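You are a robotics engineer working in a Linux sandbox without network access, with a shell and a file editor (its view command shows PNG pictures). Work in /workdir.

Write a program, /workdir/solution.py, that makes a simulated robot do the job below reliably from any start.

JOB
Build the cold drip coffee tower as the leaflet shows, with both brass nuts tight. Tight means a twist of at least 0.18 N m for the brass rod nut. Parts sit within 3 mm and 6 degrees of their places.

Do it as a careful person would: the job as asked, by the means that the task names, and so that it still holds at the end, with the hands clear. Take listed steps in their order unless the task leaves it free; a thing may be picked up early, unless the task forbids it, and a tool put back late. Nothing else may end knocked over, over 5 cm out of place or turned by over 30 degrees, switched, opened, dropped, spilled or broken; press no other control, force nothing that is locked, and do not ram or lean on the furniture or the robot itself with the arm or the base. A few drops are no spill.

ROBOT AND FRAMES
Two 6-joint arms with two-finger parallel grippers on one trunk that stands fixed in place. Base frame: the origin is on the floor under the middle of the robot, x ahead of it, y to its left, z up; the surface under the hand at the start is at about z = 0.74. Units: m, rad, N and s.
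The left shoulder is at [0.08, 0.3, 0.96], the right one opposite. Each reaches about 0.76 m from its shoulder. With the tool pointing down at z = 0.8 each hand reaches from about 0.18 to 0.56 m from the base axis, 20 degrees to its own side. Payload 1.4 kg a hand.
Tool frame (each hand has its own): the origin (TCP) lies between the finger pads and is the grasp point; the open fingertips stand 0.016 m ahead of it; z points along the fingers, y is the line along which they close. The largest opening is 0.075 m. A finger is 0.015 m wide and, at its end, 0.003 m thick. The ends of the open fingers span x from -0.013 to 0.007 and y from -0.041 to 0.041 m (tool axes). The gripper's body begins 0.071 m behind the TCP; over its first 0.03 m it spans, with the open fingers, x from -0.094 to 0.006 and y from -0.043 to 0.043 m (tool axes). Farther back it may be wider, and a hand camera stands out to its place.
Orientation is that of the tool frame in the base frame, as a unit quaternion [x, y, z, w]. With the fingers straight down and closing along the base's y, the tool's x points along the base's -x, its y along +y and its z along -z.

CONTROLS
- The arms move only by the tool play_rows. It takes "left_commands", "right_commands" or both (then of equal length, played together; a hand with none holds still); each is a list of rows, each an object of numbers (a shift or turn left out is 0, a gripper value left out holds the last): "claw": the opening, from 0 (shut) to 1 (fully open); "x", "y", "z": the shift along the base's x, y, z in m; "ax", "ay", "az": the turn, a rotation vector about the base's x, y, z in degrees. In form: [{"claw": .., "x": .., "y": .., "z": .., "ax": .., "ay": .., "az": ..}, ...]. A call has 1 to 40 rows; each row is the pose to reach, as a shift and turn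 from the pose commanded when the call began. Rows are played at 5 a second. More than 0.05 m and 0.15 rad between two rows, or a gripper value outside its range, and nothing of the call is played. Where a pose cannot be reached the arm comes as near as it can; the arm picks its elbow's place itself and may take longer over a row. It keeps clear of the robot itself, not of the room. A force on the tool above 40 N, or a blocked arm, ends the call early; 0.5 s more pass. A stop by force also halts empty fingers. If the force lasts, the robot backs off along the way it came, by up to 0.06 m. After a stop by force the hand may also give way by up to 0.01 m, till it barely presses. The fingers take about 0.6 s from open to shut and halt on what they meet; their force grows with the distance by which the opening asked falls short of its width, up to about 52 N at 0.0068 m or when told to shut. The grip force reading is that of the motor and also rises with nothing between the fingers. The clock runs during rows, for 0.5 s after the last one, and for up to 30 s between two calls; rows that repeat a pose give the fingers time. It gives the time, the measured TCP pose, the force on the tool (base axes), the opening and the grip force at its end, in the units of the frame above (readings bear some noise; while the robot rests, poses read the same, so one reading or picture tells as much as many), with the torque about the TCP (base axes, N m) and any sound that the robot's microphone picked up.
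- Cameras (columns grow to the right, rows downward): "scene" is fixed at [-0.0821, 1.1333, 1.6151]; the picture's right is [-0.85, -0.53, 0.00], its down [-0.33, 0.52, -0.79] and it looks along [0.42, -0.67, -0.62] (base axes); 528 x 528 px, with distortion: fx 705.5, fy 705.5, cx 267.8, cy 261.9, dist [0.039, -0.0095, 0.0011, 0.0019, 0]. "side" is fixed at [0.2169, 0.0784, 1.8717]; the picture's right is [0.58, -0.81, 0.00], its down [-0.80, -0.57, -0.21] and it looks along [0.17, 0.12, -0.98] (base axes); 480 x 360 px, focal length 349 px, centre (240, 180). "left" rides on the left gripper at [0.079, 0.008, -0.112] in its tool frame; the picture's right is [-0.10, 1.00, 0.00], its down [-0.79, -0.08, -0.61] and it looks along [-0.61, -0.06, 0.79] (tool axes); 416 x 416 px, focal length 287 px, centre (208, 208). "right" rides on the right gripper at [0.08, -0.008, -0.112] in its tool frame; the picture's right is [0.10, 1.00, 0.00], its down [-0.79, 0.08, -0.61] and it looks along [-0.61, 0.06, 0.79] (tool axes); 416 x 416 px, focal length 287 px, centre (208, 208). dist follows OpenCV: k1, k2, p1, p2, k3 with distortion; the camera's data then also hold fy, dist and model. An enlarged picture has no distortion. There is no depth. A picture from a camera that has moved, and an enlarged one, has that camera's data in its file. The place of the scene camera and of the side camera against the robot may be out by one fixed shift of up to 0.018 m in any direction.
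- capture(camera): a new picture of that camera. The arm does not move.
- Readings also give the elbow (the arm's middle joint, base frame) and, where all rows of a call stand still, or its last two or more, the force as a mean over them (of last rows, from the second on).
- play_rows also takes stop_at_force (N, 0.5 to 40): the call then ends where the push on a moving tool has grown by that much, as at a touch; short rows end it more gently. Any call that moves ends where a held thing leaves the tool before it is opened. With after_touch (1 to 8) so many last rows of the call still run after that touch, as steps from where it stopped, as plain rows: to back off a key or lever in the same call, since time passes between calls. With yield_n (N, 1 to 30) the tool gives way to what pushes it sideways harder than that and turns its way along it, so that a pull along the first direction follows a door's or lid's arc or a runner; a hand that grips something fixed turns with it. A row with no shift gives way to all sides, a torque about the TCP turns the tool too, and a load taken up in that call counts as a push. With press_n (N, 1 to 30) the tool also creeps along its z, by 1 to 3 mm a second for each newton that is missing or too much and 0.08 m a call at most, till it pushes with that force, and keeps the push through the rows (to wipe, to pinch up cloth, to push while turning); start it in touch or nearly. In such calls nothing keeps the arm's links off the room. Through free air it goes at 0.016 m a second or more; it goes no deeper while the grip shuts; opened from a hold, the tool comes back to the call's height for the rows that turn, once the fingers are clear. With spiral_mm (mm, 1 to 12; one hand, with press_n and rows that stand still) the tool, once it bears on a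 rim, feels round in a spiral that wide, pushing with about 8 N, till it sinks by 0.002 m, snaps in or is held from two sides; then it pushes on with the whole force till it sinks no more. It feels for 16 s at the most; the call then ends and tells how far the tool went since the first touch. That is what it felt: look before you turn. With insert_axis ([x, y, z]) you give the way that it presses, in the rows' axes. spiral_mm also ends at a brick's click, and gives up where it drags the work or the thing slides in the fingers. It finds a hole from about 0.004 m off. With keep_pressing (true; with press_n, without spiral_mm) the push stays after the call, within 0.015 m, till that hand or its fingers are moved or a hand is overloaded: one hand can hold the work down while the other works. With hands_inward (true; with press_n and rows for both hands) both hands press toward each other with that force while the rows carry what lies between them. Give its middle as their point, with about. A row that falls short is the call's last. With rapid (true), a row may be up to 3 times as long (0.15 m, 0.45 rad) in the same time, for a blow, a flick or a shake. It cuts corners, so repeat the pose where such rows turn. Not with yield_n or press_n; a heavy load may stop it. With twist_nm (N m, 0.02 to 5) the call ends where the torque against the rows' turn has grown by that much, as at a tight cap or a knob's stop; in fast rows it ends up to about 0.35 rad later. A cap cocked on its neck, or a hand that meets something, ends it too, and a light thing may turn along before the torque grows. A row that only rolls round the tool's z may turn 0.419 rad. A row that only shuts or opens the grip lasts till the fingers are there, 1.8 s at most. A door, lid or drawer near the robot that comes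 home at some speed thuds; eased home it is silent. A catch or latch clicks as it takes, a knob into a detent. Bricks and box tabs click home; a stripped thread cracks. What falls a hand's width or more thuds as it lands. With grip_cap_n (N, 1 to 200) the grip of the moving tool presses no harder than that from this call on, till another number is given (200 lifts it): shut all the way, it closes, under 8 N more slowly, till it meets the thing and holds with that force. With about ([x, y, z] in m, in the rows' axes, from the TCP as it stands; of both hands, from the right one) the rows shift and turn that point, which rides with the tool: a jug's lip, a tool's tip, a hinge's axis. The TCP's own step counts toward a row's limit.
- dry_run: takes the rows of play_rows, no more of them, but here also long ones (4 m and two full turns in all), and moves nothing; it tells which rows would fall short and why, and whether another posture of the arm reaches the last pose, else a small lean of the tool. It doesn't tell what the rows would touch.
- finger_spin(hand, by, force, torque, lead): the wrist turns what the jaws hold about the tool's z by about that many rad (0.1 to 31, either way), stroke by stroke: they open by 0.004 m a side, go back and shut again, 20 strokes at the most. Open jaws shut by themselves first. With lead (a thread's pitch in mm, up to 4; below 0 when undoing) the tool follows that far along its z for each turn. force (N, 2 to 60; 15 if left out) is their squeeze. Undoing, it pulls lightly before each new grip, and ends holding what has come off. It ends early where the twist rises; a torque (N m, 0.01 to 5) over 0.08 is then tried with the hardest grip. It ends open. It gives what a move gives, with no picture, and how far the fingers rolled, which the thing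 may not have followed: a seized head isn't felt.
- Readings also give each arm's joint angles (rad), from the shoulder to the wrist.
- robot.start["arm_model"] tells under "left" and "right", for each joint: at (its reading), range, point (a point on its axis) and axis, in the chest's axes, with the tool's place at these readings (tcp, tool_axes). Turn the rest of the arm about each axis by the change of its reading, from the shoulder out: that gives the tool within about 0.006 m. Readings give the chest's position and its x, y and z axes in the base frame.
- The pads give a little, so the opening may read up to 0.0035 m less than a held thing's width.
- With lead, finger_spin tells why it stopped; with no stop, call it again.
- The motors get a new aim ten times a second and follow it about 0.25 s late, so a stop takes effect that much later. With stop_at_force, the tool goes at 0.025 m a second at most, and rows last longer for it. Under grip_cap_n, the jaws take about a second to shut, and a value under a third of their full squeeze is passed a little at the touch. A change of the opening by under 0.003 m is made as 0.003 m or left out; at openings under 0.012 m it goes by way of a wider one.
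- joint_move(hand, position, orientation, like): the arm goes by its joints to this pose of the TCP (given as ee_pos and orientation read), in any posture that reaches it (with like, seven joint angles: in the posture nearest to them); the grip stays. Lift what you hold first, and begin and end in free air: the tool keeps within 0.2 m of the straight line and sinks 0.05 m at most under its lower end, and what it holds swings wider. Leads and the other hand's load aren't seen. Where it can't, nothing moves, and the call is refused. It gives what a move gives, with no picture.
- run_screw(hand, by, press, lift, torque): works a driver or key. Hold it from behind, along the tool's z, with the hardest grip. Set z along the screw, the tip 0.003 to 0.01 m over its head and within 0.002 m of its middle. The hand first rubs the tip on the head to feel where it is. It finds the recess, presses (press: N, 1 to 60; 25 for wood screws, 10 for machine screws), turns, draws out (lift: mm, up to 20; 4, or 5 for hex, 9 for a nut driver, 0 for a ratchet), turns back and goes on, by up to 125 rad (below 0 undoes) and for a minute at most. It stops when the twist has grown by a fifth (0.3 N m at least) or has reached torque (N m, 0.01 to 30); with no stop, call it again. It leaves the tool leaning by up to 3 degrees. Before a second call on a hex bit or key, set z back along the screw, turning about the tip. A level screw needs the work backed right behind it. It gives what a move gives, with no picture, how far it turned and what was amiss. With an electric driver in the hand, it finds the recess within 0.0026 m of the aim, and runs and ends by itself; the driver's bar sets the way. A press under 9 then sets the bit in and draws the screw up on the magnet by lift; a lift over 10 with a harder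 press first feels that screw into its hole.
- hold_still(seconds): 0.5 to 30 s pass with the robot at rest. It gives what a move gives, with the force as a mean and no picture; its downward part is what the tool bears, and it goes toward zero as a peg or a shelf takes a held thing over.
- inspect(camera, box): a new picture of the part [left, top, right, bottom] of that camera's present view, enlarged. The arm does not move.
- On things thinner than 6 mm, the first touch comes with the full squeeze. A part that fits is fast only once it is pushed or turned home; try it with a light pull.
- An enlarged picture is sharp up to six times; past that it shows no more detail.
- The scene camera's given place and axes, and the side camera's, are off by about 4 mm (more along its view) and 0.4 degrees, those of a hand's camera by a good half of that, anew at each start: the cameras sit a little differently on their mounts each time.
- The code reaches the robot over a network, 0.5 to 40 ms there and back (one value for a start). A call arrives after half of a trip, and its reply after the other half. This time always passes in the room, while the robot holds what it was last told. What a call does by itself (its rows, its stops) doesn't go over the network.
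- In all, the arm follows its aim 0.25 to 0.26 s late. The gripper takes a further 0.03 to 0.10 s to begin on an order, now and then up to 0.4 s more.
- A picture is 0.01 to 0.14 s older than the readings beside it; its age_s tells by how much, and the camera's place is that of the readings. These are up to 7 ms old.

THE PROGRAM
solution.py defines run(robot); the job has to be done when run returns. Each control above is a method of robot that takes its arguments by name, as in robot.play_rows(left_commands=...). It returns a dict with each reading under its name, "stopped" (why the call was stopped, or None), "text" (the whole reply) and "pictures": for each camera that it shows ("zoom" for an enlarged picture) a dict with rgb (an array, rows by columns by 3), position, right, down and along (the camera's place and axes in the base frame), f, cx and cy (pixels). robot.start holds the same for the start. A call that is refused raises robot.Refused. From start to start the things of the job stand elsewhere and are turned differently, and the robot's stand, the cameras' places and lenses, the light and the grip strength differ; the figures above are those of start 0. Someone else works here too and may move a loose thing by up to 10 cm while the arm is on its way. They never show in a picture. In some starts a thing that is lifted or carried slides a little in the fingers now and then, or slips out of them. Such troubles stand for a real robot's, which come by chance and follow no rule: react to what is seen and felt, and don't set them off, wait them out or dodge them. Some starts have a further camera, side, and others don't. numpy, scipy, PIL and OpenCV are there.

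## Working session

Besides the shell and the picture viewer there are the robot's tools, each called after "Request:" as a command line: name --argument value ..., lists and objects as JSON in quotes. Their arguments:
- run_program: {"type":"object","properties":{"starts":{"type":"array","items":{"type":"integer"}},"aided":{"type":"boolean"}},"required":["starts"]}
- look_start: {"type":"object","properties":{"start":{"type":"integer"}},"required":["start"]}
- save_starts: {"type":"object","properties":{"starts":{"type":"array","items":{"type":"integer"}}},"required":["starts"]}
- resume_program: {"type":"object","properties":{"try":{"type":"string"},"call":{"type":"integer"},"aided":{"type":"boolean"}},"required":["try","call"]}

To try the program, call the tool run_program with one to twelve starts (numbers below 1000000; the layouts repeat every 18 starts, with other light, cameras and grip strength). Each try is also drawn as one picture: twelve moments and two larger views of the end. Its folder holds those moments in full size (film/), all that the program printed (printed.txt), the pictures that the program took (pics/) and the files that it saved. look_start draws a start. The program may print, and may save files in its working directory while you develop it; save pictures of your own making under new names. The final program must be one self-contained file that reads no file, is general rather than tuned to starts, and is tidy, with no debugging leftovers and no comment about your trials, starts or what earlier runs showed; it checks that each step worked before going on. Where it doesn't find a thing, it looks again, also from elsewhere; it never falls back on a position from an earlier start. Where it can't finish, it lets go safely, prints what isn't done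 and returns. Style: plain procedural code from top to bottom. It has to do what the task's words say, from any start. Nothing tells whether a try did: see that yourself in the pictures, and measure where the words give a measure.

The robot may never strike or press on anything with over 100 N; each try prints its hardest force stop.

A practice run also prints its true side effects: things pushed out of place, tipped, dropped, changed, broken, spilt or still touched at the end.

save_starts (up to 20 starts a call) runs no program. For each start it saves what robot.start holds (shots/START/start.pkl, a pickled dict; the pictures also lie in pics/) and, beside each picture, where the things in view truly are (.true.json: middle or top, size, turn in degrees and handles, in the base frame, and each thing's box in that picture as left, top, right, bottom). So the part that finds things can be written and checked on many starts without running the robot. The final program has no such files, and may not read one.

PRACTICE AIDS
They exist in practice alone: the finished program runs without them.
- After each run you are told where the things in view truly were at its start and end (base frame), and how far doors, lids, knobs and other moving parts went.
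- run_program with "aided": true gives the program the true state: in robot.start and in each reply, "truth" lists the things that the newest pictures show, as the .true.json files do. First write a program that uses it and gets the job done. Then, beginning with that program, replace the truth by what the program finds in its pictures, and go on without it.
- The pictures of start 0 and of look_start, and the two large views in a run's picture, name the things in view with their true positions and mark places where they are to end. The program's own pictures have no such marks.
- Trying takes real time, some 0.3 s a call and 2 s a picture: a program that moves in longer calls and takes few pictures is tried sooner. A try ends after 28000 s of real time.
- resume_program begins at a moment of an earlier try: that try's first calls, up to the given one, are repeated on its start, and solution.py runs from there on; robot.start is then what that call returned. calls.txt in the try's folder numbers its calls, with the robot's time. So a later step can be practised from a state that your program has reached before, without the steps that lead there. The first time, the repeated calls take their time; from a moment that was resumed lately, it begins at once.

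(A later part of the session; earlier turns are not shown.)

```bash
cd /workdir && cat src/85_nuts.py src/87_check.py src/90_run.py; cat dev/hooks.py; cat tools/build.sh; cat tools/ed.py
```

```text
# ---------------------------------------------------------------- the nuts

PITCH = 1.25 * MM
NUT_HOME = 190 * MM
FIRST_TURN = 48 * DEG
LAG_SCATTER = np.array([5, 8, 12, 12, 5, 4]) * 1e-3
# Well over the 0.18 N m asked for, and short of the twist that would turn the tower on the table.
TIGHT = 0.26


def swivel(robot, hand, centre, tool, start, end, free=False):
    """Swings a tool pose round the upright axis through centre, from one angle to another.
    Returns the clockwise twist that the hand then exerts: the mean of its reading and what its joints' lag tells."""
    angles = np.linspace(start, end, int(abs(end - start) / 0.1) + 2)[1:]
    path = solve_joints(hand, np.array([upright(*centre, a) @ upright(*-centre) @ tool for a in angles]))
    forget_friction(hand)
    if not follow(robot, hand, path, free=free):
        return 0.0
    J = jacobian(frames_at(hand, links_now(hand)), centre)[[0, 1, 2, 5]] / (STIFFNESS * LAG_SCATTER)
    load = np.linalg.lstsq(J.T, (links_now(hand) - path[-1]) / LAG_SCATTER, rcond=None)[0]
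    return (load[3] + ARMS[hand]["torque"][2]) / 2


def start_thread(robot, hand, place):
    """Gives the held nut its first turn, if it is seen to sit on the rod's tip."""
    nut = ARMS[hand]["held"]
    if not sight_load(robot, hand, middle_of(nut)) or np.linalg.norm((nut["T"] - pose_of(place))[:3, 3]) > 2 * MM:
        return False
    swivel(robot, hand, middle_of(nut), shifted(tool_now(hand), -1.5 * MM * UP), 0, -place["turn"])
    return True


def plan_strokes(nut):
    """The hand, first grasp and angle of the longest clockwise stroke that can be made with ease."""
    costs = {hand: strain_at(hand, nut, nut["T"], 0, 0.025, wide_opening("nut")) + TILTS[:, None] ** 2 for hand in HANDS}
    plans = []
    for hand in HANDS:
        for angle in np.array([120, 96, 72, 48, 30]) * DEG:
            total = over_stroke(costs[hand], angle) + 3 / angle
            plans.append((total.min(), hand, grasps("nut").reshape(-1, 4, 4)[total.argmin()], angle))
    cost, *plan = min(plans, key=lambda plan: plan[0])
    return plan if np.isfinite(cost) else None


def stroke(robot, hand, centre, tool, angle, longest, twists):
    """Turns the gripped nut by up to the angle, in steps that shorten as its twist grows over that of the
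    first steps, till it is tight or the fingers begin to roll off it. Notes each step's twist.
    Returns the angle turned and the most that the twist grew."""
    turned = grown = peak = 0.0
    while turned < angle - DEG and ARMS[hand]["opening"] > 0.02 and grown < TIGHT and (peak < 0.15 or grown > peak - 0.03):
        step = min(longest if grown < 0.05 else max(TIGHT + 0.04 - grown, 3 * DEG), angle - turned)
        twists.append(swivel(robot, hand, centre, tool, -turned, -turned - step))
        turned += step
        grown = twists[-1] - np.clip(np.median(twists[:24]), 0.03, 0.08)
        peak = max(peak, grown)
    return turned, peak


def tighten(robot, nut):
    """Runs a nut down its rod stroke by stroke. Tells whether it ended tight and is seen to be home."""
    plan = plan_strokes(nut)
    if plan is None:
        return False
    hand, grasp, angle = plan
    opening, twists, peaks, tight = wide_opening("nut"), [], np.zeros(5), False
    park(robot, OTHER[hand], middle_of(nut)[None])
    if not travel(robot, hand, solve_joints(hand, shifted(nut["T"] @ grasp, UP * 0.025)), opening):
        return False
    for count in range(int(9 * 2 * np.pi / angle)):
        # A stroke under load may have shifted the tower.
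        if count % 4 == 0 or peaks[-1] > 0.1:
            views = watch(robot, nut, middle_of(nut), 0.11)
            refit(views, nut, loosen(nut, 0.5), 0.6 + 4 * peaks[-1])
            error = arm_error(views, hand, middle_of(nut))
        nut["T"] = the("base")["T"] @ nut["seat"]
        centre, tool = middle_of(nut) - error, shifted(nut["T"] @ grasp, -error)
        for _ in range(3):
            if np.linalg.norm(apply(tool_now(hand), PAD) - apply(tool, PAD)) > 2.5 * MM:
                glide(robot, hand, tool)
        far = nut["seat"][2, 3] > NUT_HOME + 1.2 * PITCH
        set_opening(robot, hand, 0, 36 if far else 200)
        turned, peak = stroke(robot, hand, centre, tool, angle, angle if far else 18 * DEG, twists)
        peaks = np.r_[peaks[1:], peak]
        # Weak fingers roll off the nut again and again, a little short of the twist aimed at.
        tight = peaks[-2:].min() > TIGHT or np.median(peaks) > 0.8 * TIGHT
        nut["seat"] = upright(*nut["seat"][:2, 3], max(NUT_HOME, nut["seat"][2, 3] - PITCH * turned / (2 * np.pi)))
        ease_off(robot, hand, opening)
        if tight or not turned or peaks.min() > 0.15:
            break
        swivel(robot, hand, centre, tool, -turned, 0, free=True)
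    glide(robot, hand, shifted(tool_now(hand), UP * 0.025))
    home = {"on": the("base"), "seat": upright(*nut.pop("seat")[:2, 3], NUT_HOME), "leeway": MM}
    if seated(robot, hand, nut, home):
        nut["seat"] = home["seat"]
    return tight and "seat" in nut


# ---------------------------------------------------------------- the last check

SWING = np.eye(6)[4]
# For each vessel: how far the work on the tower may have made it creep (what it carries has some play
# of its own), and how high over its foot it is nudged back (mm).
NUDGES = {"flask": (1.8, 35), "cup": (1.8, 35), "beaker": (2.3, 20)}


def off_centre(robot, part):
    """Measures by how much a part of the tower is seen to stand aside of its place."""
    seat = part.pop("seat")
    sides = examine(robot, part, middle_of(part), 0.6)[1]
    part["seat"] = seat
    return (part["T"] - the("base")["T"] @ seat)[:3, 3] * [1, 1, 0] * (sides > 0)


def plan_nudge(part, offset):
    """The hand, the side of a vessel that its shut fingers are to push, the posture to start from, and the swing
    of the wrist that pushes by a millimetre. None if the side to which the vessel is off can't be reached."""
    turns = np.array([tool_pose(np.zeros(3), heading * DEG, tilt * DEG) @ upright(0, 0, -14 * MM, roll * DEG)
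                      for heading in range(-120, 121, 12) for tilt in range(40, 90, 10) for roll in range(-90, 91, 30)])
    centre, plans = part["T"][:3, 3] + UP * NUDGES[part["kind"]][1] * MM, [(np.inf,)]
    for aside in np.array([0, -20, 20, -40, 40, -55, 55]) * DEG:
        side = turn(UP * aside) @ unit(offset)
        tools = shifted(turns, centre + side * (SHAPES[part["kind"]]["radius"] + 3 * MM))
        for hand in HANDS:
            links = solve_joints(hand, tools)
            lever = (tools - frames_at(hand, links + 0.01 * SWING)[:, 5])[:, :3, 3] @ side / 0.01
            good = (joint_room(hand, links) > 0.15) & (links[:, 2] > STEADY_ELBOW) & (np.abs(lever) > 0.1)
            if good.any():
                links, steps = links[good], SWING * MM / lever[good, None]
                free = np.minimum(clearance(hand, links - 10 * steps, 0.0, THINGS),
                                  clearance(hand, links + 3 * steps, 0.0, without(THINGS, part)))
                costs = 0.4 / np.abs(lever[good]) + np.linalg.norm(offset) * abs(np.sin(aside)) / MM
                costs += np.where(free > 5 * MM, 0.012 / free.clip(MM), np.inf)
                best = costs.argmin()
                plans.append((costs[best], hand, side, links[best] - 10 * steps[best], steps[best]))
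    cost, *plan = min(plans, key=lambda plan: plan[0])
    return plan if np.isfinite(cost) else None


def nudge(robot, part, hand, side, start, step):
    """Pushes a vessel from one side till it is seen to stand in the middle. The wrist's swing is soft and steady."""
    arm = ARMS[hand]
    if not (park(robot, OTHER[hand], middle_of(part)[None]) and travel(robot, hand, start, 0.0)):
        return
    bring_observer(robot, hand, middle_of(part), 0)
    follow(robot, hand, [links_now(hand) + 2 * step])
    for _ in range(24):
        strained = abs(arm["aim"] - arm["gears"]) @ SWING > 0.08
        if strained or off_centre(robot, part) @ side < 0.7 * MM or not play(robot, hand, [arm["aim"] + step]):
            break
    follow(robot, hand, [links_now(hand) - 8 * step], free=False)
    back_out(robot, hand)


def recentre(robot, part):
    """Nudges a vessel back that has crept off its place. Tells whether it ends within 3 mm of it."""
    for attempt in range(3):
        for hand in HANDS:
            look_at(robot, hand, middle_of(part), -0.6 * SIDE[hand], 0.3)
        offset = off_centre(robot, part)
        plan = attempt < 2 and np.linalg.norm(offset) > NUDGES[part["kind"]][0] * MM and plan_nudge(part, offset)
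        if not plan:
            break
        nudge(robot, part, *plan)
    return np.linalg.norm(offset) < 3 * MM


# ---------------------------------------------------------------- the job

# The leaflet's steps: the kind of part, what it fits on, its place along the base, and three heights of its
# foot (mm): when seated, where it has to find its way into its fit, and where it clears what is already there.
STEPS = (("mat", "base", 0, 20, 24, 24),
         ("beaker", "base", 0, 29, 29, 29),
         ("long", "base", 1, 20, 200, 200),
         ("long", "base", -1, 20, 200, 200),
         ("yoke", "base", 0, 108, 200, 200),
         ("cup", "yoke", 0, 102, 118, 118),
         ("sieve", "cup", 0, 105.5, 121, 158),
         ("spreader", "cup", 0, 152, 158, 158),
         ("short", "base", 1, 118, 200, 200),
         ("short", "base", -1, 118, 200, 200),
         ("yoke", "base", 0, 180, 200, 200),
         ("nut", "base", 1, 197.5, 200, 200),
         ("nut", "base", -1, 197.5, 200, 200),
         ("flask", "yoke", 0, 174, 190, 190),
         ("valve", "flask", 0, 178, 193, 260),
         ("lid", "flask", 0, 254, 260, 281))


def tower_place(kind, host, side, seat, gate, over):
    return {"on": max((thing for thing in THINGS if thing["kind"] == host), key=lambda thing: thing["T"][2, 3]),
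            "seat": upright(side * ROD_X, 0, seat * MM), "gate": (gate - seat) * MM, "over": (over - seat) * MM,
            "drop": np.clip(gate - seat - 8, 4.5, 68) * MM * (kind not in ("nut", "valve")),
            "turn": FIRST_TURN * (kind == "nut"), "leeway": MM}


def bring(robot, part, place):
    """Brings a part to a place, with detours and new tries as needed. Tells whether it is seen to sit there."""
    for _ in range(14):
        if not recover(robot, part):
            break
        plan = plan_move(part, place) if lean_of(part["T"]) < 1 else plan_righting(part)
        if plan is None:
            if lean_of(part["T"]) < 1 and not draw_nearer(robot, part):
                break
            continue
        hand, grasp, target = plan
        park(robot, OTHER[hand], np.array([middle_of(part), pose_of(target)[:3, 3]]))
        tool = part["T"] @ grasp
        if not pick(robot, hand, part, grasp):
            part.setdefault("failed", []).append(tool)
        elif not put(robot, hand, target) and holding(hand):
            if not set_down(robot, hand):
                break
        elif target is place and np.linalg.norm((pose_of(place) - part["T"])[:2, 3]) < 0.03:
            if seated(robot, hand, part, place):
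                return True
    return False


def clear_the_site(robot):
    """Moves parts aside that the growing tower would hem in."""
    base, built = the("base")["T"], []
    for kind, _, side, seat, *_ in STEPS:
        for part in [t for t in loose_parts() if t["kind"] == kind and np.linalg.norm((t["T"] - base)[:2, 3]) < 0.25]:
            THINGS.extend(built)
            later = min(taking_strain(hand, part, part["T"]).min() for hand in HANDS)
            THINGS[:] = without(THINGS, *built)
            if later > 4:
                now, hand = min((taking_strain(hand, part, part["T"]).min(), hand) for hand in HANDS)
                if now < later - 1:
                    bring(robot, part, table_place(free_spots(part, [hand])[0]))
        built.append({"kind": kind, "T": base @ upright(side * ROD_X, 0, seat * MM)})


def do_step(robot, kind, host, side, *heights):
    """Adds one part to the tower. Tells whether it is seen to sit there, and if it is a nut, whether it is tight."""
    place = tower_place(kind, host, side, *heights)
    part = max((thing for thing in loose_parts() if thing["kind"] == kind),
               key=lambda thing: side * apply(inverse(pose_of(place)), thing["T"][:3, 3])[0])
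    for _ in range(4):
        if "seat" not in part:
            if not bring(robot, part, place):
                break
            part["seat"], part["T"] = place["seat"], pose_of(place)
        if kind != "nut" or tighten(robot, part):
            return True
    return False


def run(robot):
    if not survey(robot):
        print("Nothing built. Not found:", ", ".join(missing_kinds()))
        return
    clear_the_site(robot)
    for number, step in enumerate(STEPS):
        if not do_step(robot, *step):
            print("Not done:", ", ".join(kind for kind, *_ in STEPS[number:]))
            break
    else:
        for kind in NUDGES:
            if not recentre(robot, the(kind)):
                print("Not quite in its place:", kind)
    for hand in HANDS:
        park(robot, hand)


# ================================================================ DEV HOOKS
import pickle, time, os, traceback, copy
np.set_printoptions(precision=1, suppress=True, linewidth=200)
DEV = dict(calls=0, t=0.0, n=0, truth=[], log=[], moves=[], step=-1, t0=time.time(), last=None)
def log(*a):
    DEV['log'].append('%4d %5.0f ' % (DEV['calls'], DEV['t']) + ' '.join(str(x) for x in a))
class Spy:
    def __init__(s, r): s.r = r; s.start = r.start; s.Refused = r.Refused
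    def __getattr__(s, name):
        def call(**kw):
            if DEV['calls'] > DEV.get('limit', 1e9): log('ABORT'); raise SystemExit
            rep = getattr(s.r, name)(**kw); DEV['calls'] += 1; DEV['t'] = rep.get('t', DEV['t']); DEV['truth'] = rep.get('truth') or DEV['truth']
            if 'left_ee_pos' in rep: DEV['last'] = rep
            if rep.get('stopped'): log('STOPPED', rep['stopped'])
            for k in rep:
                if 'sound' in k or 'hear' in k: log('SOUND', rep[k])
            for line in rep.get('text', '').splitlines():
                if any(w in line.lower() for w in ('sound', 'hear', 'thud', 'crack', 'short', 'click')) and 'spindle' not in line: log('TEXT', line[:200])
            return rep
        return call
def hook(name):
    def deco(f):
        g = globals()[name]
        globals()[name] = lambda *a, **k: f(g, *a, **k)
    return deco
def overlay(views, tag, size=520):
    ims = []
    for view in views:
        k = size / view['rgb'].shape[0]
        I = cv2.resize(np.clip(view['rgb'], 0, 255).astype(np.uint8), None, fx=k, fy=k)
        for t in THINGS:
            if in_sight(view, t):
                for p in project(view, outline(view, t, surroundings())[0]):
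                    if abs(p).max() < 5000: cv2.circle(I, tuple((((p + .5) * k - .5) * 16).round().astype(int)), 8, (255, 0, 255), -1, cv2.LINE_AA, 4)
        c = cv2.resize(view['clear'], I.shape[1::-1], interpolation=0); I[cv2.morphologyEx(c, cv2.MORPH_GRADIENT, np.ones((2, 2))) > 0] = (255, 255, 0)
        ims.append(I)
    if ims: cv2.imwrite('o%04d_%s.jpg' % (DEV['calls'], tag), np.hstack(ims)[:, :, ::-1])
def rel(T):
    L = inverse(the('base')['T']) @ T
    return '%s lean %s yaw %.1f' % (L[:3, 3] / MM, L[:2, 2] / DEG, yaw_of(L) / DEG)
def slim(v): return {k: x for k, x in v.items() if k not in ('rgb', 'maps')} | dict(T=v['T'].copy(), clear=np.packbits(v['clear']))
@hook('make_view')
def _(g, picture, camera):
    return dict(g(picture, camera), jpg=cv2.imencode('.jpg', np.clip(picture['rgb'], 0, 255).astype(np.uint8), [1, 95, cv2.IMWRITE_JPEG_SAMPLING_FACTOR, cv2.IMWRITE_JPEG_SAMPLING_FACTOR_444])[1])
def dump(tag, views, thing=None):
    pickle.dump(dict(views=[slim(v) for v in views], things=THINGS, thing=thing, tint=TABLE_TINT, arms=ARMS, truth=DEV['truth']), open('v%04d_%s.pkl' % (DEV['calls'], tag), 'wb'))
@hook('watch')
def _(g, robot, thing, *a, **k):
    views = g(robot, thing, *a, **k); dump(thing['kind'], views, thing); return views
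@hook('refit')
def _(g, views, thing, *a, **k):
    T0 = thing['T'].copy(); V0 = [v['T'].copy() for v in views]; r = g(views, thing, *a, **k); p = middle_of(thing)
    log(' refit', thing['kind'], r, rel(thing['T']), 'moved', twist_between(T0, thing['T']) / [MM, MM, MM, DEG, DEG, DEG],
        *['%s %.2f/%.1f %s' % (v['camera'][:2], *support([v], thing, surroundings(), 1.2), (apply(v['T'] @ inverse(T), p) - p) / MM) for v, T in zip(views, V0)])
    overlay(views, thing['kind']); return r
@hook('poise')
def _(g, robot, hand, mark, goal, *a, **k):
    n = DEV['calls']; r = g(robot, hand, mark, goal, *a, **k)
    log(' poise', r, DEV['calls'] - n, -course(hand, mark, goal)[1] / [MM, MM, MM, DEG, DEG, DEG], 'h %.1f' % (((tool_now(hand) @ mark)[2, 3] - goal[2, 3]) / MM), 'el %.2f' % links_now(hand)[2]); return r
@hook('stroke')
def _(g, robot, hand, centre, tool, angle, longest, twists):
    n = len(twists); r = g(robot, hand, centre, tool, angle, longest, twists)
    log(' stroke', round(r[0] / DEG), round(r[1], 2), [round(100 * x) for x in twists[n:]], DEV['last'][hand + '_torque'][2], ARMS[hand]['opening']); return r
@hook('dip')
def _(g, robot, hand, point, z, *a):
    n = DEV['calls']; q = links_now(hand); r = g(robot, hand, point, z, *a)
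    log(' dip', r, DEV['calls'] - n, '%.1f' % ((apply(tool_now(hand), point)[2] - z) / MM), 'dq', ((links_now(hand) - q) * 1e3).round().astype(int), 'lag', ((ARMS[hand]['aim'] - ARMS[hand]['gears']) * 1e3).round().astype(int)); return r
@hook('follow')
def _(g, robot, hand, path, opening=None, free=True):
    q0 = links_now(hand); d0 = ARMS[hand]['friction'] * usual_drag(path[-1]); l0 = ARMS[hand]['aim'] - ARMS[hand]['gears']; r = g(robot, hand, path, opening, free)
    DEV['moves'].append(dict(call=DEV['calls'], hand=hand, q0=q0, path=np.array(path), q1=links_now(hand), drag=d0, lag0=l0, lag=ARMS[hand]['aim'] - ARMS[hand]['gears'], free=free, rest=ARMS[hand]['rest'], wrench=DEV['last'][hand + '_force'] + DEV['last'][hand + '_torque'])); return r
@hook('lower')
def _(g, robot, hand, goal, *a):
    n = DEV['calls']; part = ARMS[hand]['held']; r = g(robot, hand, goal, *a)
    log(' lower', r, DEV['calls'] - n, twist_between(goal, part['T']) / [MM, MM, MM, DEG, DEG, DEG], 'F', DEV['last'][hand + '_force']); return r
@hook('press')
def _(g, robot, hand, depth):
    n = DEV['calls']; T = tool_now(hand); g(robot, hand, depth); log('PRESS', '%.1f' % (depth / MM), DEV['calls'] - n, twist_between(T, tool_now(hand)) / [MM, MM, MM, DEG, DEG, DEG])
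@hook('seated')
def _(g, robot, hand, part, *a):
    r = g(robot, hand, part, *a); c = middle_of(part)
    for t in sorted(DEV['truth'], key=lambda t: np.linalg.norm(t['centre'] - c))[:1]: log(' TRUTH', t['name'], t['centre'], t['foot_top_z'], t['tilt'], t['yaw'])
    return r
@hook('set_opening')
def _(g, robot, hand, *a):
    r = g(robot, hand, *a); log(' opening', a, ARMS[hand]['opening'], DEV['last'][hand + '_grasp_force']); return r
@hook('plan_move')
def _(g, part, place):
    t = time.time(); r = g(part, place)
    log('plan', part['kind'], part['T'][:3, 3] / MM, r and (r[0], 'tilt %.0f' % (180 - lean_of(part['T'] @ r[1]) / DEG), 'seat' in r[2]), '%.1fs' % (time.time() - t)); return r
@hook('plan_righting')
def _(g, part):
    t = time.time(); r = g(part)
    log('plan', part['kind'], part['T'][:3, 3] / MM, r and (r[0], 'tilt %.0f' % (180 - lean_of(part['T'] @ r[1]) / DEG), False), 'RIGHT', part['T'][:3, 2], r and round(lean_of(r[2]['T']) / DEG), '%.1fs' % (time.time() - t)); return r
@hook('find_again')
def _(g, views, part, *a):
    dump('find', views, part); r = g(views, part, *a); log(' found', r, middle_of(part) / MM, part['T'][:3, 2], '%.2f' % support(views, part, surroundings())[0]); return r
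@hook('take_view')
def _(g, *a):
    DEV['recent'] = DEV.get('recent', [])[-1:] + [g(*a)]; return DEV['recent'][-1]
@hook('check_way_up')
def _(g, robot, part):
    g(robot, part); dump('wayup', DEV['recent'], part); log('WAYUP', part['T'][2, 2]); c = middle_of(part)
    for t in sorted(DEV['truth'], key=lambda t: np.linalg.norm(t['centre'] - c))[:1]: log(' TRUTH', t['name'], t['centre'], t['foot_top_z'], t['tilt'], t['yaw'])
@hook('off_centre')
def _(g, robot, part):
    n = len(DEV['log']); r = g(robot, part); sides = DEV['log'][-1].split()[4]; del DEV['log'][n:]
    T = {t['name'].split()[-1]: t['centre'][:2] for t in DEV['truth']}
    log(' OFF', part['kind'], sides, r[:2] / MM, 'true', T.get(part['kind']), T.get('mat'), 'lag', [round(1e3 * (a['aim'] - a['gears'])[4]) for a in ARMS.values()]); return r
@hook('nudge')
def _(g, robot, part, hand, side, start, step):
    log('NUDGE', part['kind'], hand, round(np.arctan2(side[1], side[0]) / DEG), start, '%.4f' % step[4]); g(robot, part, hand, side, start, step)
@hook('recentre')
def _(g, robot, part):
    DEV['limit'] = DEV['calls'] + 500; return g(robot, part)
@hook('plan_strokes')
def _(g, nut):
    r = g(nut); log('strokes', r and (r[0], 'tilt %.0f' % (180 - lean_of(r[1]) / DEG), round(r[2] / DEG))); return r
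for _name in ('tighten', 'start_thread', 'set_down', 'bring_observer', 'pick', 'put', 'seated', 'search_for', 'find_again', 'travel', 'line_up', 'look_at', 'plan_placing', 'find_tower', 'draw_nearer', 'notice_moves', 'withdraw'):
    @hook(_name)
    def _(g, *a, _name=_name, **k):
        r = g(*a, **k)
        if _name == 'line_up':
            if r is None: log(_name, False)
        elif _name == 'plan_placing':
            if r[0] is None or r[1]: log(_name, r[0] is not None, r[1])
        elif _name == 'notice_moves':
            if r: log('MOVED')
        elif not r or _name not in ('travel', 'line_up', 'look_at', 'withdraw'): log(_name, bool(r))
        return r
@hook('take_stock')
def _(g, views):
    log('stock before', missing_kinds(), *['%s %.2f' % (t['kind'][:4], support(views, t, surroundings(), 1.2)[0]) for t in THINGS], 'real %.0f' % (time.time() - DEV['t0']))
    g(views); log('stock after', missing_kinds()); DEV['views'] = views
def checkpoint():
    pickle.dump((ARMS, THINGS, TABLE_TINT, FIXED_CAMERAS, HAND_LENSES, DEV['step'], DEV['calls']), open('state%02d.pkl' % (DEV['step'] + 1), 'wb'))
    open('log.txt', 'w').write('\n'.join(DEV['log']) + '\n')
@hook('survey')
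def _(g, robot):
    if RESUME:
        a, t, c, f, h, DEV['skip'], DEV['calls'] = pickle.loads(RESUME)
        ARMS.update(a); THINGS[:] = t; TABLE_TINT.update(c); FIXED_CAMERAS.update(f); HAND_LENSES.update(h); return True
    r = g(robot); dump('survey', DEV.pop('views'))
    for hand in HANDS: log('cal', hand, ARMS[hand]['calibration'] * SPREAD * 1e3)
    log('base', *[(t['T'][:2, 3] / MM, round(yaw_of(t['T']) / DEG, 1)) for t in THINGS if t['kind'] in ('base', 'leaflet')], list(FIXED_CAMERAS))
    checkpoint(); return r
@hook('clear_the_site')
def _(g, robot):
    if DEV.get('skip', -1) < 0: g(robot)
@hook('do_step')
def _(g, robot, *a):
    DEV['step'] += 1
    if DEV['step'] <= DEV.get('skip', -1): return True
    if DEV['step'] >= STOP: raise SystemExit
    DEV['limit'] = DEV['calls'] + 520 * (time.time() - DEV['t0'] < 7000)
    log('==== STEP', DEV['step'], a, 'real %.0f' % (time.time() - DEV['t0'])); r = g(robot, *a); checkpoint(); return r
@hook('run')
def _(g, robot):
    try: g(Spy(robot))
    except SystemExit: pass
    except Exception: log(traceback.format_exc()); print(traceback.format_exc()[-150:])
    import resource; log('end real %.0f cpu %.0f mem %.0f' % (time.time() - DEV['t0'], time.process_time(), resource.getrusage(0).ru_maxrss / 1e3)); print('step', DEV['step'], DEV['log'][-1])
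    open('log.txt', 'w').write('\n'.join(DEV['log']) + '\n'); pickle.dump(DEV['moves'], open('moves.pkl', 'wb'))
#!/bin/bash
# build.sh final | build.sh dev [stop step] [state.pkl] [extra hook file]
cd /workdir; cat src/*.py > solution.py
if [ "$1" != final ]; then
  cat dev/hooks.py >> solution.py
  echo "STOP = ${2:-99}" >> solution.py
  python3 -c "import sys,base64;f='$3';print('import base64\nRESUME =', 'base64.b64decode(%r)'%base64.b64encode(open(f,'rb').read()) if f not in ('','-') else None)" >> solution.py
  [ -n "$4" ] && cat $4 >> solution.py
fi
python3 -c "import solution" && wc -l solution.py
def sub(f,a,b,new):
    f=[g for g in __import__("glob").glob("/workdir/src/%s*"%f)][0] if f[0].isdigit() else f
    s=open(f).read(); i=s.index(a); j=s.index(b,i+1) if b else len(s); open(f,"w").write(s[:i]+new+s[j:])
def rep(f,a,b):
    f=[g for g in __import__("glob").glob("/workdir/src/%s*"%f)][0] if f[0].isdigit() else f
    s=open(f).read(); assert a in s,a; open(f,"w").write(s.replace(a,b))
```

```bash
cd /workdir && cat src/10_head.py src/40_arm.py src/50_motion.py
```

```text
"""Builds the cold drip coffee tower with two soft, loosely calibrated arms."""
import cv2
import numpy as np
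from scipy.spatial.transform import Rotation

HANDS = ("left", "right")
SIDE = {"left": 1, "right": -1}
OTHER = {"left": "right", "right": "left"}
TABLE = 0.74
MM = 0.001
DEG = np.pi / 180
UP = np.array([0.0, 0.0, 1.0])
RANDOM = np.random.default_rng(1)


# ---------------------------------------------------------------- rigid poses

def turn(vector):
    return cv2.Rodrigues(np.asarray(vector, float))[0]


def turn_vector(R):
    return Rotation.from_matrix(R).as_rotvec()


def unit(v):
    return v / (np.linalg.norm(v, axis=-1, keepdims=True) + 1e-12)


def wrap(angle, period=2 * np.pi):
    return (angle + period / 2) % period - period / 2


def pose(R, p):
    T = np.eye(4)
    T[:3, :3] = R
    T[:3, 3] = p
    return T


def upright(x, y, z=TABLE, yaw=0.0):
    return pose(turn(UP * yaw), [x, y, z])


def inverse(T):
    return pose(T[:3, :3].T, -T[:3, :3].T @ T[:3, 3])


def apply(T, points):
    return np.asarray(points) @ T[:3, :3].T + T[:3, 3]


def apply_each(poses, points):
    return points @ np.swapaxes(poses[..., :3, :3], -1, -2) + poses[..., None, :3, 3]


def shifted(T, shift):
    return pose(np.eye(3), shift) @ T


def tool_pose(p, heading, tilt):
    """A tool that closes on a level line and points down, tilted toward its heading."""
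    return pose(turn(UP * heading) @ turn([0, np.pi - tilt, 0]), p)


def twisted(T, twist):
    """The pose shifted by twist[:3] and turned about its own origin by twist[3:]."""
    return pose(turn(twist[3:]) @ T[:3, :3], T[:3, 3] + twist[:3])


def twist_between(A, B):
    return np.r_[B[:3, 3] - A[:3, 3], turn_vector(B[:3, :3] @ A[:3, :3].T)]


def yaw_of(T):
    return np.arctan2(T[1, 0], T[0, 0])


def lean_of(T):
    return np.arccos(np.clip(T[2, 2], -1, 1))


# ---------------------------------------------------------------- the arms' kinematics
# Angles: yaw, shoulder, elbow, wrist pitch, wrist swing, roll. "links" are where the links truly
# stand; the motors' readings differ from them by the gears' play and by calibrated offsets.

UPPER_ARM = 0.264
FOREARM = np.array([-0.06, 0.0, 0.245])
WRIST = 0.074
TOOL = np.array([0.044, 0.0, 0.1663])
CHAIN = ((2, (0.02, 0, 0)), (1, (0, 0, UPPER_ARM)), (1, FOREARM), (1, (0, 0, WRIST)), (0, (0, 0, 0)), (2, TOOL))
JOINT_LOW = np.array([-2.3, -1.45, 0.38, -1.49, -1.45, -2.0])
JOINT_HIGH = np.array([2.3, 2.0, 2.9, 1.52, 1.45, 2.0])
# With a straighter elbow than this, the arm is unsteady.
STEADY_ELBOW = 0.62
STIFFNESS = np.array([45, 80, 100, 15, 5, 6])
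# How far the fingertips give under a newton without the motors' readings showing it.
FLEX = 0.3 * MM
PLAY = np.array([4.7, 1.1, 0.6, 1.0, 2.7, 1.7]) * 1e-3
# How far a motor's aim has to lead its joint to overcome friction, turning up and turning down.
# The shoulder's friction grows by the second table's amount for each metre of lever.
DRAG = np.array([[11, 5, 17, 23, 24, 21], [-11, -3, -24, -26, -23, -20]]) * 1e-3
DRAG_PER_LEVER = np.array([[0, 48, 0, 0, 0, 0], [0, -76, 0, 0, 0, 0]]) * 1e-3
# Likely sizes of the calibration's unknowns: joint offsets, twist of the arm's mount, shift of
# the hand, turn of its camera about the fingertips, sag of three joints per metre of lever.
SPREAD = np.r_[0.02, 0.02, 0.02, 0.04, 0.04, 0.05, [0.005] * 3, 0.006, 0.02, 0.002,
               0.002, 0.002, 0.005, [0.004] * 3, 0.02, 0.03, 0.06]
ARMS = {}


def chain(angles):
    """The frames at the six joints' far ends, from the shoulder; the last is the tool's."""
    angles = np.asarray(angles)
    T, frames = np.eye(4), []
    for i, (axis, link) in enumerate(CHAIN):
        a, b = (axis + 1) % 3, (axis + 2) % 3
        step = np.zeros(angles.shape[:-1] + (4, 4))
        step[..., 3, 3] = step[..., axis, axis] = 1
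        step[..., a, a] = step[..., b, b] = np.cos(angles[..., i])
        step[..., b, a] = np.sin(angles[..., i])
        step[..., a, b] = -step[..., b, a]
        step[..., :3, 3] = step[..., :3, :3] @ np.array(link, float)
        T = T @ step
        frames.append(T)
    return np.stack(frames, -3)


def jacobian(frames, point):
    """The twist of a point on the tool for a unit turn of each joint."""
    axes = np.array([frames[i, :3, axis] for i, (axis, _) in enumerate(CHAIN)])
    pivots = np.array([apply(frames[i], -np.array(link)) for i, (_, link) in enumerate(CHAIN)])
    return np.vstack([np.cross(axes, point - pivots).T, axes.T])


def solve_joints(hand, tools):
    """Link angles for tool poses; for poses out of reach, they lie beyond the joints' ends."""
    T = inverse(ARMS[hand]["mount"]) @ tools @ inverse(ARMS[hand]["hand"])
    x, z = T[..., :3, 0], T[..., :3, 2]
    wrist = T[..., :3, 3] - T[..., :3, :3] @ TOOL
    yaw = np.arctan2(wrist[..., 1], wrist[..., 0])
    out = np.stack([np.cos(yaw), np.sin(yaw), 0 * yaw], -1)
    pitch = np.arctan2((z * out).sum(-1), z[..., 2]) % (2 * np.pi)
    swing = np.arcsin(np.clip((z * np.cross(out, UP)).sum(-1), -1, 1))
    swing_axis = out * np.cos(pitch)[..., None] - UP * np.sin(pitch)[..., None]
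    roll = np.arctan2((np.cross(swing_axis, x) * z).sum(-1), (swing_axis * x).sum(-1))
    r = (wrist * out).sum(-1) - 0.02 - WRIST * np.sin(pitch)
    h = wrist[..., 2] - WRIST * np.cos(pitch)
    fore = np.linalg.norm(FOREARM)
    bend = np.arccos(np.clip((r * r + h * h - UPPER_ARM ** 2 - fore ** 2) / (2 * UPPER_ARM * fore), -1, 1))
    shoulder = np.arctan2(r, h) - np.arctan2(fore * np.sin(bend), UPPER_ARM + fore * np.cos(bend))
    elbow = bend - np.arctan2(FOREARM[0], FOREARM[2])
    return np.stack([yaw, shoulder, elbow, pitch - shoulder - elbow, swing, roll], -1)


def joint_room(hand, links):
    """How far the joints stay inside their ends; below 0, the posture is out of reach."""
    motors = links - ARMS[hand]["calibration"][:6] * SPREAD[:6]
    return np.minimum(np.minimum(motors - JOINT_LOW, JOINT_HIGH - motors).min(-1), links[..., 2] - JOINT_LOW[2])


def levers(angles):
    """How far the hand's weight hangs out from the shoulder, elbow and wrist."""
    frames = chain(angles)
    return -jacobian(frames, apply(frames[5], [-0.044, 0, -0.15]))[2, 1:4]


def offsets(hand, angles):
    values = ARMS[hand]["calibration"] * SPREAD
    return values[:6] + np.r_[0, values[18:] * levers(angles), 0, 0]


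def calibrate(hand, calibration):
    arm, values = ARMS[hand], calibration * SPREAD
    arm["calibration"] = calibration
    arm["mount"] = twisted(arm["given_mount"], values[6:12])
    arm["hand"] = pose(np.eye(3), values[12:15])
    arm["camera"] = pose(turn(values[15:18]), 0) @ arm["given_camera"]


def links_now(hand):
    return ARMS[hand]["gears"] + offsets(hand, ARMS[hand]["gears"])


def frames_at(hand, links):
    frames = ARMS[hand]["mount"] @ chain(links)
    frames[..., 5, :, :] = frames[..., 5, :, :] @ ARMS[hand]["hand"]
    return frames


def tool_now(hand):
    return frames_at(hand, links_now(hand))[5]


def camera_basis(hand, gears):
    """The hand camera's pose, and its twist for a unit change of each of the calibration's unknowns."""
    frames = frames_at(hand, gears + offsets(hand, gears))
    camera = frames[5] @ ARMS[hand]["camera"]
    joints = jacobian(frames, camera[:3, 3])
    carriers = []
    for frame in (ARMS[hand]["mount"], frames[5]):
        carriers.append(np.kron(np.eye(2), frame[:3, :3]))
        carriers[-1][:3, 3:] = np.cross(frame[:3, :3].T, camera[:3, 3] - frame[:3, 3]).T
    return camera, np.hstack([joints, *carriers, joints[:, 1:4] * levers(gears)]) * SPREAD


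def read_pose(reply, hand):
    return pose(Rotation.from_quat(reply[hand + "_orientation"]).as_matrix(), reply[hand + "_ee_pos"])


def read_motors(reply, hand):
    """The motors' angles, sharpened by the finer reading of the tool's position."""
    q, s = np.array(reply[hand + "_joint angles"]), -SIDE[hand]
    angles = np.array([s * q[0], q[1], q[3], q[4], s * (q[5] - np.pi / 2), s * q[6]])
    frames = ARMS[hand]["given_mount"] @ chain(angles)
    J = jacobian(frames, frames[5, :3, 3])[:3]
    return angles + J.T @ np.linalg.solve(J @ J.T + 0.02 * np.eye(3), reply[hand + "_ee_pos"] - frames[5, :3, 3])


def set_up_arm(start, hand):
    points = np.array(start["arm_model"][hand]["point"])
    shoulder = np.round(start["chest position"], 3) + [points[0, 0], points[0, 1], points[1, 2]]
    ARMS[hand] = arm = {"given_mount": pose(np.eye(3), shoulder), "held": None, "opening": start[hand + "_opening"],
                        "given_camera": inverse(read_pose(start, hand)) @ lens_of(start["pictures"][hand])["T"],
                        "anchored": False, "reading": list(start[hand + "_joint angles"])}
    arm["gears"] = arm["aim"] = read_motors(start, hand)
    calibrate(hand, np.zeros(len(SPREAD)))
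    forget_friction(hand)


# ---------------------------------------------------------------- moving an arm

SHOULDER = np.eye(6)[1]
TOUCH_LAG = 0.022
# At rest, the leads are eased so far into the joints' friction that no jolt or light touch moves them.
REST = np.array([[-6, -14, 2, 4, -9, -8], [6, 14, 6, 6, 9, 8]]) * 1e-3


def take_readings(reply):
    for hand, arm in ARMS.items():
        motors = read_motors(reply, hand)
        arm["gears"] = motors - PLAY * np.clip((arm["aim"] - motors) / 0.012, -1, 1)
        arm["opening"], arm["reading"] = reply[hand + "_opening"], list(reply[hand + "_joint angles"])
        arm["torque"] = reply[hand + "_torque"]
        if arm["held"]:
            arm["held"]["T"] = tool_now(hand) @ arm["grip"]


def anchor_aim(robot, hand):
    """Rows count from the commanded pose; a joint move on the spot makes that pose known."""
    arm = ARMS[hand]
    tool = arm["given_mount"] @ chain(arm["aim"])[5]
    try:
        take_readings(robot.joint_move(hand=hand, position=tool[:3, 3].tolist(), like=arm["reading"],
                                       orientation=Rotation.from_matrix(tool[:3, :3]).as_quat().tolist()))
        arm["anchored"] = True
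    except robot.Refused:
        arm["anchored"] = False


def play(robot, hand, aims, opening=None, **options):
    """Plays the motors' aims as rows. Tells whether they all ran."""
    arm = ARMS[hand]
    steps = [arm["aim"]]
    for aim in np.clip(aims, JOINT_LOW - 0.01, JOINT_HIGH + 0.01):
        jump = twist_between(chain(steps[-1])[5], chain(aim)[5])
        count = int(max(np.linalg.norm(jump[:3]) / 0.046, np.linalg.norm(jump[3:]) / 0.128)) + 1
        steps += list(np.linspace(steps[-1], aim, count + 1)[1:])
    claw = {} if opening is None else {"claw": float(np.clip(opening / FULL_OPENING, 0, 1))}
    while len(steps) > 1:
        tools = chain(steps[:41])[:, 5]
        twists = np.array([twist_between(tools[0], tool) for tool in tools[1:]])
        twists = twists[np.maximum.accumulate(np.linalg.norm(twists[:, 3:], axis=1)) < 1.8] / [1, 1, 1, DEG, DEG, DEG]
        rows = [dict(zip(("x", "y", "z", "ax", "ay", "az"), twist), **claw) for twist in twists.tolist()]
        try:
            reply = robot.play_rows(**{hand + "_commands": rows}, **options)
        except robot.Refused:
            arm["anchored"] = False
            return False
        steps = steps[len(rows):]
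        cut_short = reply["stopped"] or "short by" in reply["text"]
        arm["aim"] = read_motors(reply, hand) if cut_short else steps[0]
        take_readings(reply)
        if cut_short:
            arm["anchored"] = False
            return False
    return True


def usual_drag(links):
    return DRAG + DRAG_PER_LEVER * abs(levers(links)[0])


def forget_friction(hand):
    ARMS[hand].update(friction=np.ones((2, 6)), rest=REST)


def follow(robot, hand, path, opening=None, free=True):
    """Takes the links along a path, each motor's aim leading its joint by that joint's drag. In free air,
    the lag left at the end tells the friction anew, and a joint that crept gets another resting lead."""
    arm = ARMS[hand]
    anchor = links_now(hand)
    lead = np.clip(arm["aim"] - arm["gears"], *arm["rest"])
    zero = arm["gears"] - anchor + offsets(hand, anchor)
    way, aims = np.zeros(6), []
    for links in path:
        moves = np.abs(links - anchor) > 0.0008
        way = np.where(moves, np.sign(links - anchor), way)
        anchor = np.where(moves, links, anchor)
        lead = np.select([way > 0, way < 0], arm["friction"] * usual_drag(anchor), lead)
        aims.append(zero + anchor - offsets(hand, anchor) + lead)
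    done = play(robot, hand, aims + [aims[-1], aims[-1], aims[-1] - lead + np.clip(lead, *arm["rest"])], opening)
    if done and free:
        friction = np.clip((aims[-1] - arm["gears"]) / usual_drag(anchor), 0.1, 2.0)
        arm["friction"] = np.where([way > 0, way < 0], friction, arm["friction"])
        crept = np.sign(np.trunc((links_now(hand) - anchor) / 0.002)) * (way == 0)
        arm["rest"] = np.clip(arm["rest"] - 0.006 * crept, REST - 0.018, REST + 0.006)
    return done


def eased(length):
    """Marks from 0 to length, at most 1 apart and closer at both ends."""
    count = int(length) + 4
    speeds = np.minimum(1, np.minimum(np.arange(1, count + 1) / 2.5, np.arange(count, 0, -1) ** 1.5 / 8))
    return np.cumsum(speeds) / speeds.sum() * length


def back_out(robot, hand):
    """Draws the tool out of a narrow spot, on the freest straight line between up and backward."""
    tool = tool_now(hand)
    lines = np.array([[shifted(tool, (up * UP - (1 - up) * tool[:3, 2]) * length) for length in np.arange(1, 13) * 0.01]
                      for up in (1, 0.75, 0.5, 0.25, 0)])
    links = solve_joints(hand, lines)
    free = np.minimum(travel_clearance(hand, links, ARMS[hand]["opening"]), joint_room(hand, links).clip(0, 6 * MM))
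    glide(robot, hand, lines[free.sum(1).argmax(), -1], 0.012)


def travel(robot, hand, goal, opening=None):
    """Goes to a posture by a way that keeps clear of everything, slowly where it is narrow.
    Tells whether it got there."""
    width = ARMS[hand]["opening"] if opening is None else opening
    if not ARMS[hand]["anchored"]:
        anchor_aim(robot, hand)
    if travel_clearance(hand, links_now(hand)[None], width)[0] < 5 * MM:
        back_out(robot, hand)
    corners = plan_path(hand, goal, width) if joint_room(hand, goal) > 0 else None
    if corners is None:
        return False
    path = joint_path(corners, 0.008)
    tools = frames_at(hand, path)[:, 5]
    steps = np.array([twist_between(a, b) for a, b in zip(tools, tools[1:])])
    pace = np.clip(travel_clearance(hand, path[1:], ARMS[hand]["opening"]) / 0.03, 0.3, 1)
    rows = np.r_[0, np.cumsum((np.linalg.norm(steps.reshape(-1, 2, 3), axis=2) / [0.04, 0.115]).max(1) / pace)]
    forget_friction(hand)
    done = follow(robot, hand, np.column_stack([np.interp(eased(rows[-1]), rows, q) for q in path.T]), opening)
    return done and np.linalg.norm((tool_now(hand) - tools[-1])[:3, 3]) < 0.025


def glide(robot, hand, target, step=0.015, free=True):
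    """Takes the tool along a straight line to a pose, or as far as the joints reach."""
    start = tool_now(hand)
    twist = twist_between(start, target)
    count = int(max(np.linalg.norm(twist[:3]) / step, np.linalg.norm(twist[3:]) / 0.08)) + 1
    path = solve_joints(hand, np.array([twisted(start, twist * (k + 1) / count) for k in range(count)]))
    reached = np.minimum.accumulate(joint_room(hand, path)) > min(0, joint_room(hand, links_now(hand))) - 0.02
    return reached[0] and follow(robot, hand, path[reached], free=free) and reached[-1]


def sunk(hand, links, point, z):
    """The posture in which the shoulder alone has brought a point on the tool to the height z."""
    for _ in range(2):
        frames = frames_at(hand, links)
        place = apply(frames[5], point)
        links = links + SHOULDER * (z - place[2]) / jacobian(frames, place)[2, 1]
    return links


def course(hand, mark, goal):
    """The arm's frames after a dip to the goal's height, and by what twist a mark on the tool would miss the goal."""
    frames = frames_at(hand, sunk(hand, links_now(hand), mark[:3, 3], goal[2, 3]))
    return frames, twist_between(frames[5] @ mark, goal)


def poise(robot, hand, mark, goal, height, tolerance):
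    """Brings a mark on the tool about so high over its goal that a dip would take it there.
    The last millimetres across are made by the wrist alone, which has the least friction."""
    point = mark[:3, 3]
    start = frames_at(hand, sunk(hand, solve_joints(hand, goal @ inverse(mark)), point, goal[2, 3] + height))[5]
    weights = np.array([1, 1, 1, 0.02, 0.02, 0.06])
    for attempt in range(20):
        links = links_now(hand)
        frames, miss = course(hand, mark, goal)
        excess = apply(tool_now(hand), point)[2] - goal[2, 3] - height
        distance = np.linalg.norm(miss * [1, 1, 0, 0.25, 0.25, 0.1])
        if excess < -0.6 * height and distance < 0.02:
            done = follow(robot, hand, [sunk(hand, links, point, goal[2, 3] + height)])
        elif excess > 6 * MM or distance > (5 + attempt / 3) * MM:
            done = glide(robot, hand, start)
        else:
            J = jacobian(frames, apply(frames[5], point))[:, [1, 3, 4, 5]] * weights[:, None]
            step = np.linalg.solve(J.T @ J + 0.0005 * np.eye(4), J.T @ (miss * weights))
            if np.linalg.norm(J @ step) < tolerance * (1 + attempt / 12):
                return True
            step[np.linalg.norm(J * step, axis=0) < 0.5 * tolerance] = 0
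            done = follow(robot, hand, [links + np.r_[0, 0, 0, step[1:]]])
        if not done:
            break
    return False


def dip(robot, hand, point, z, slack=0.8 * MM):
    """Sinks a point on the tool to the height z by the shoulder alone, while friction holds the
    other joints. It ends at a touch of a few newtons. Tells whether it got there."""
    arm = ARMS[hand]
    before, drag = arm["gears"], usual_drag(arm["gears"])[0, 1]
    for _ in range(8):
        lag = arm["aim"][1] - arm["gears"][1]
        touches = lag > drag + 0.8 * TOUCH_LAG or (before - arm["gears"])[2:4].sum() > 0.01
        if touches or apply(tool_now(hand), point)[2] < z + slack:
            break
        rest = (sunk(hand, links_now(hand), point, z) - links_now(hand))[1]
        first = max(lag, 0.7 * drag)
        leads = np.linspace(first, min(first + max(rest, 0.005), drag + TOUCH_LAG), 2 + int(min(rest, 0.03) / 0.008))
        if not play(robot, hand, [arm["aim"] + SHOULDER * (lead - lag) for lead in (*leads, leads[-1])]):
            break
    return apply(tool_now(hand), point)[2] < z + slack


def set_opening(robot, hand, opening, force=200):
    return play(robot, hand, [ARMS[hand]["aim"]] * 2, opening, grip_cap_n=force)
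```

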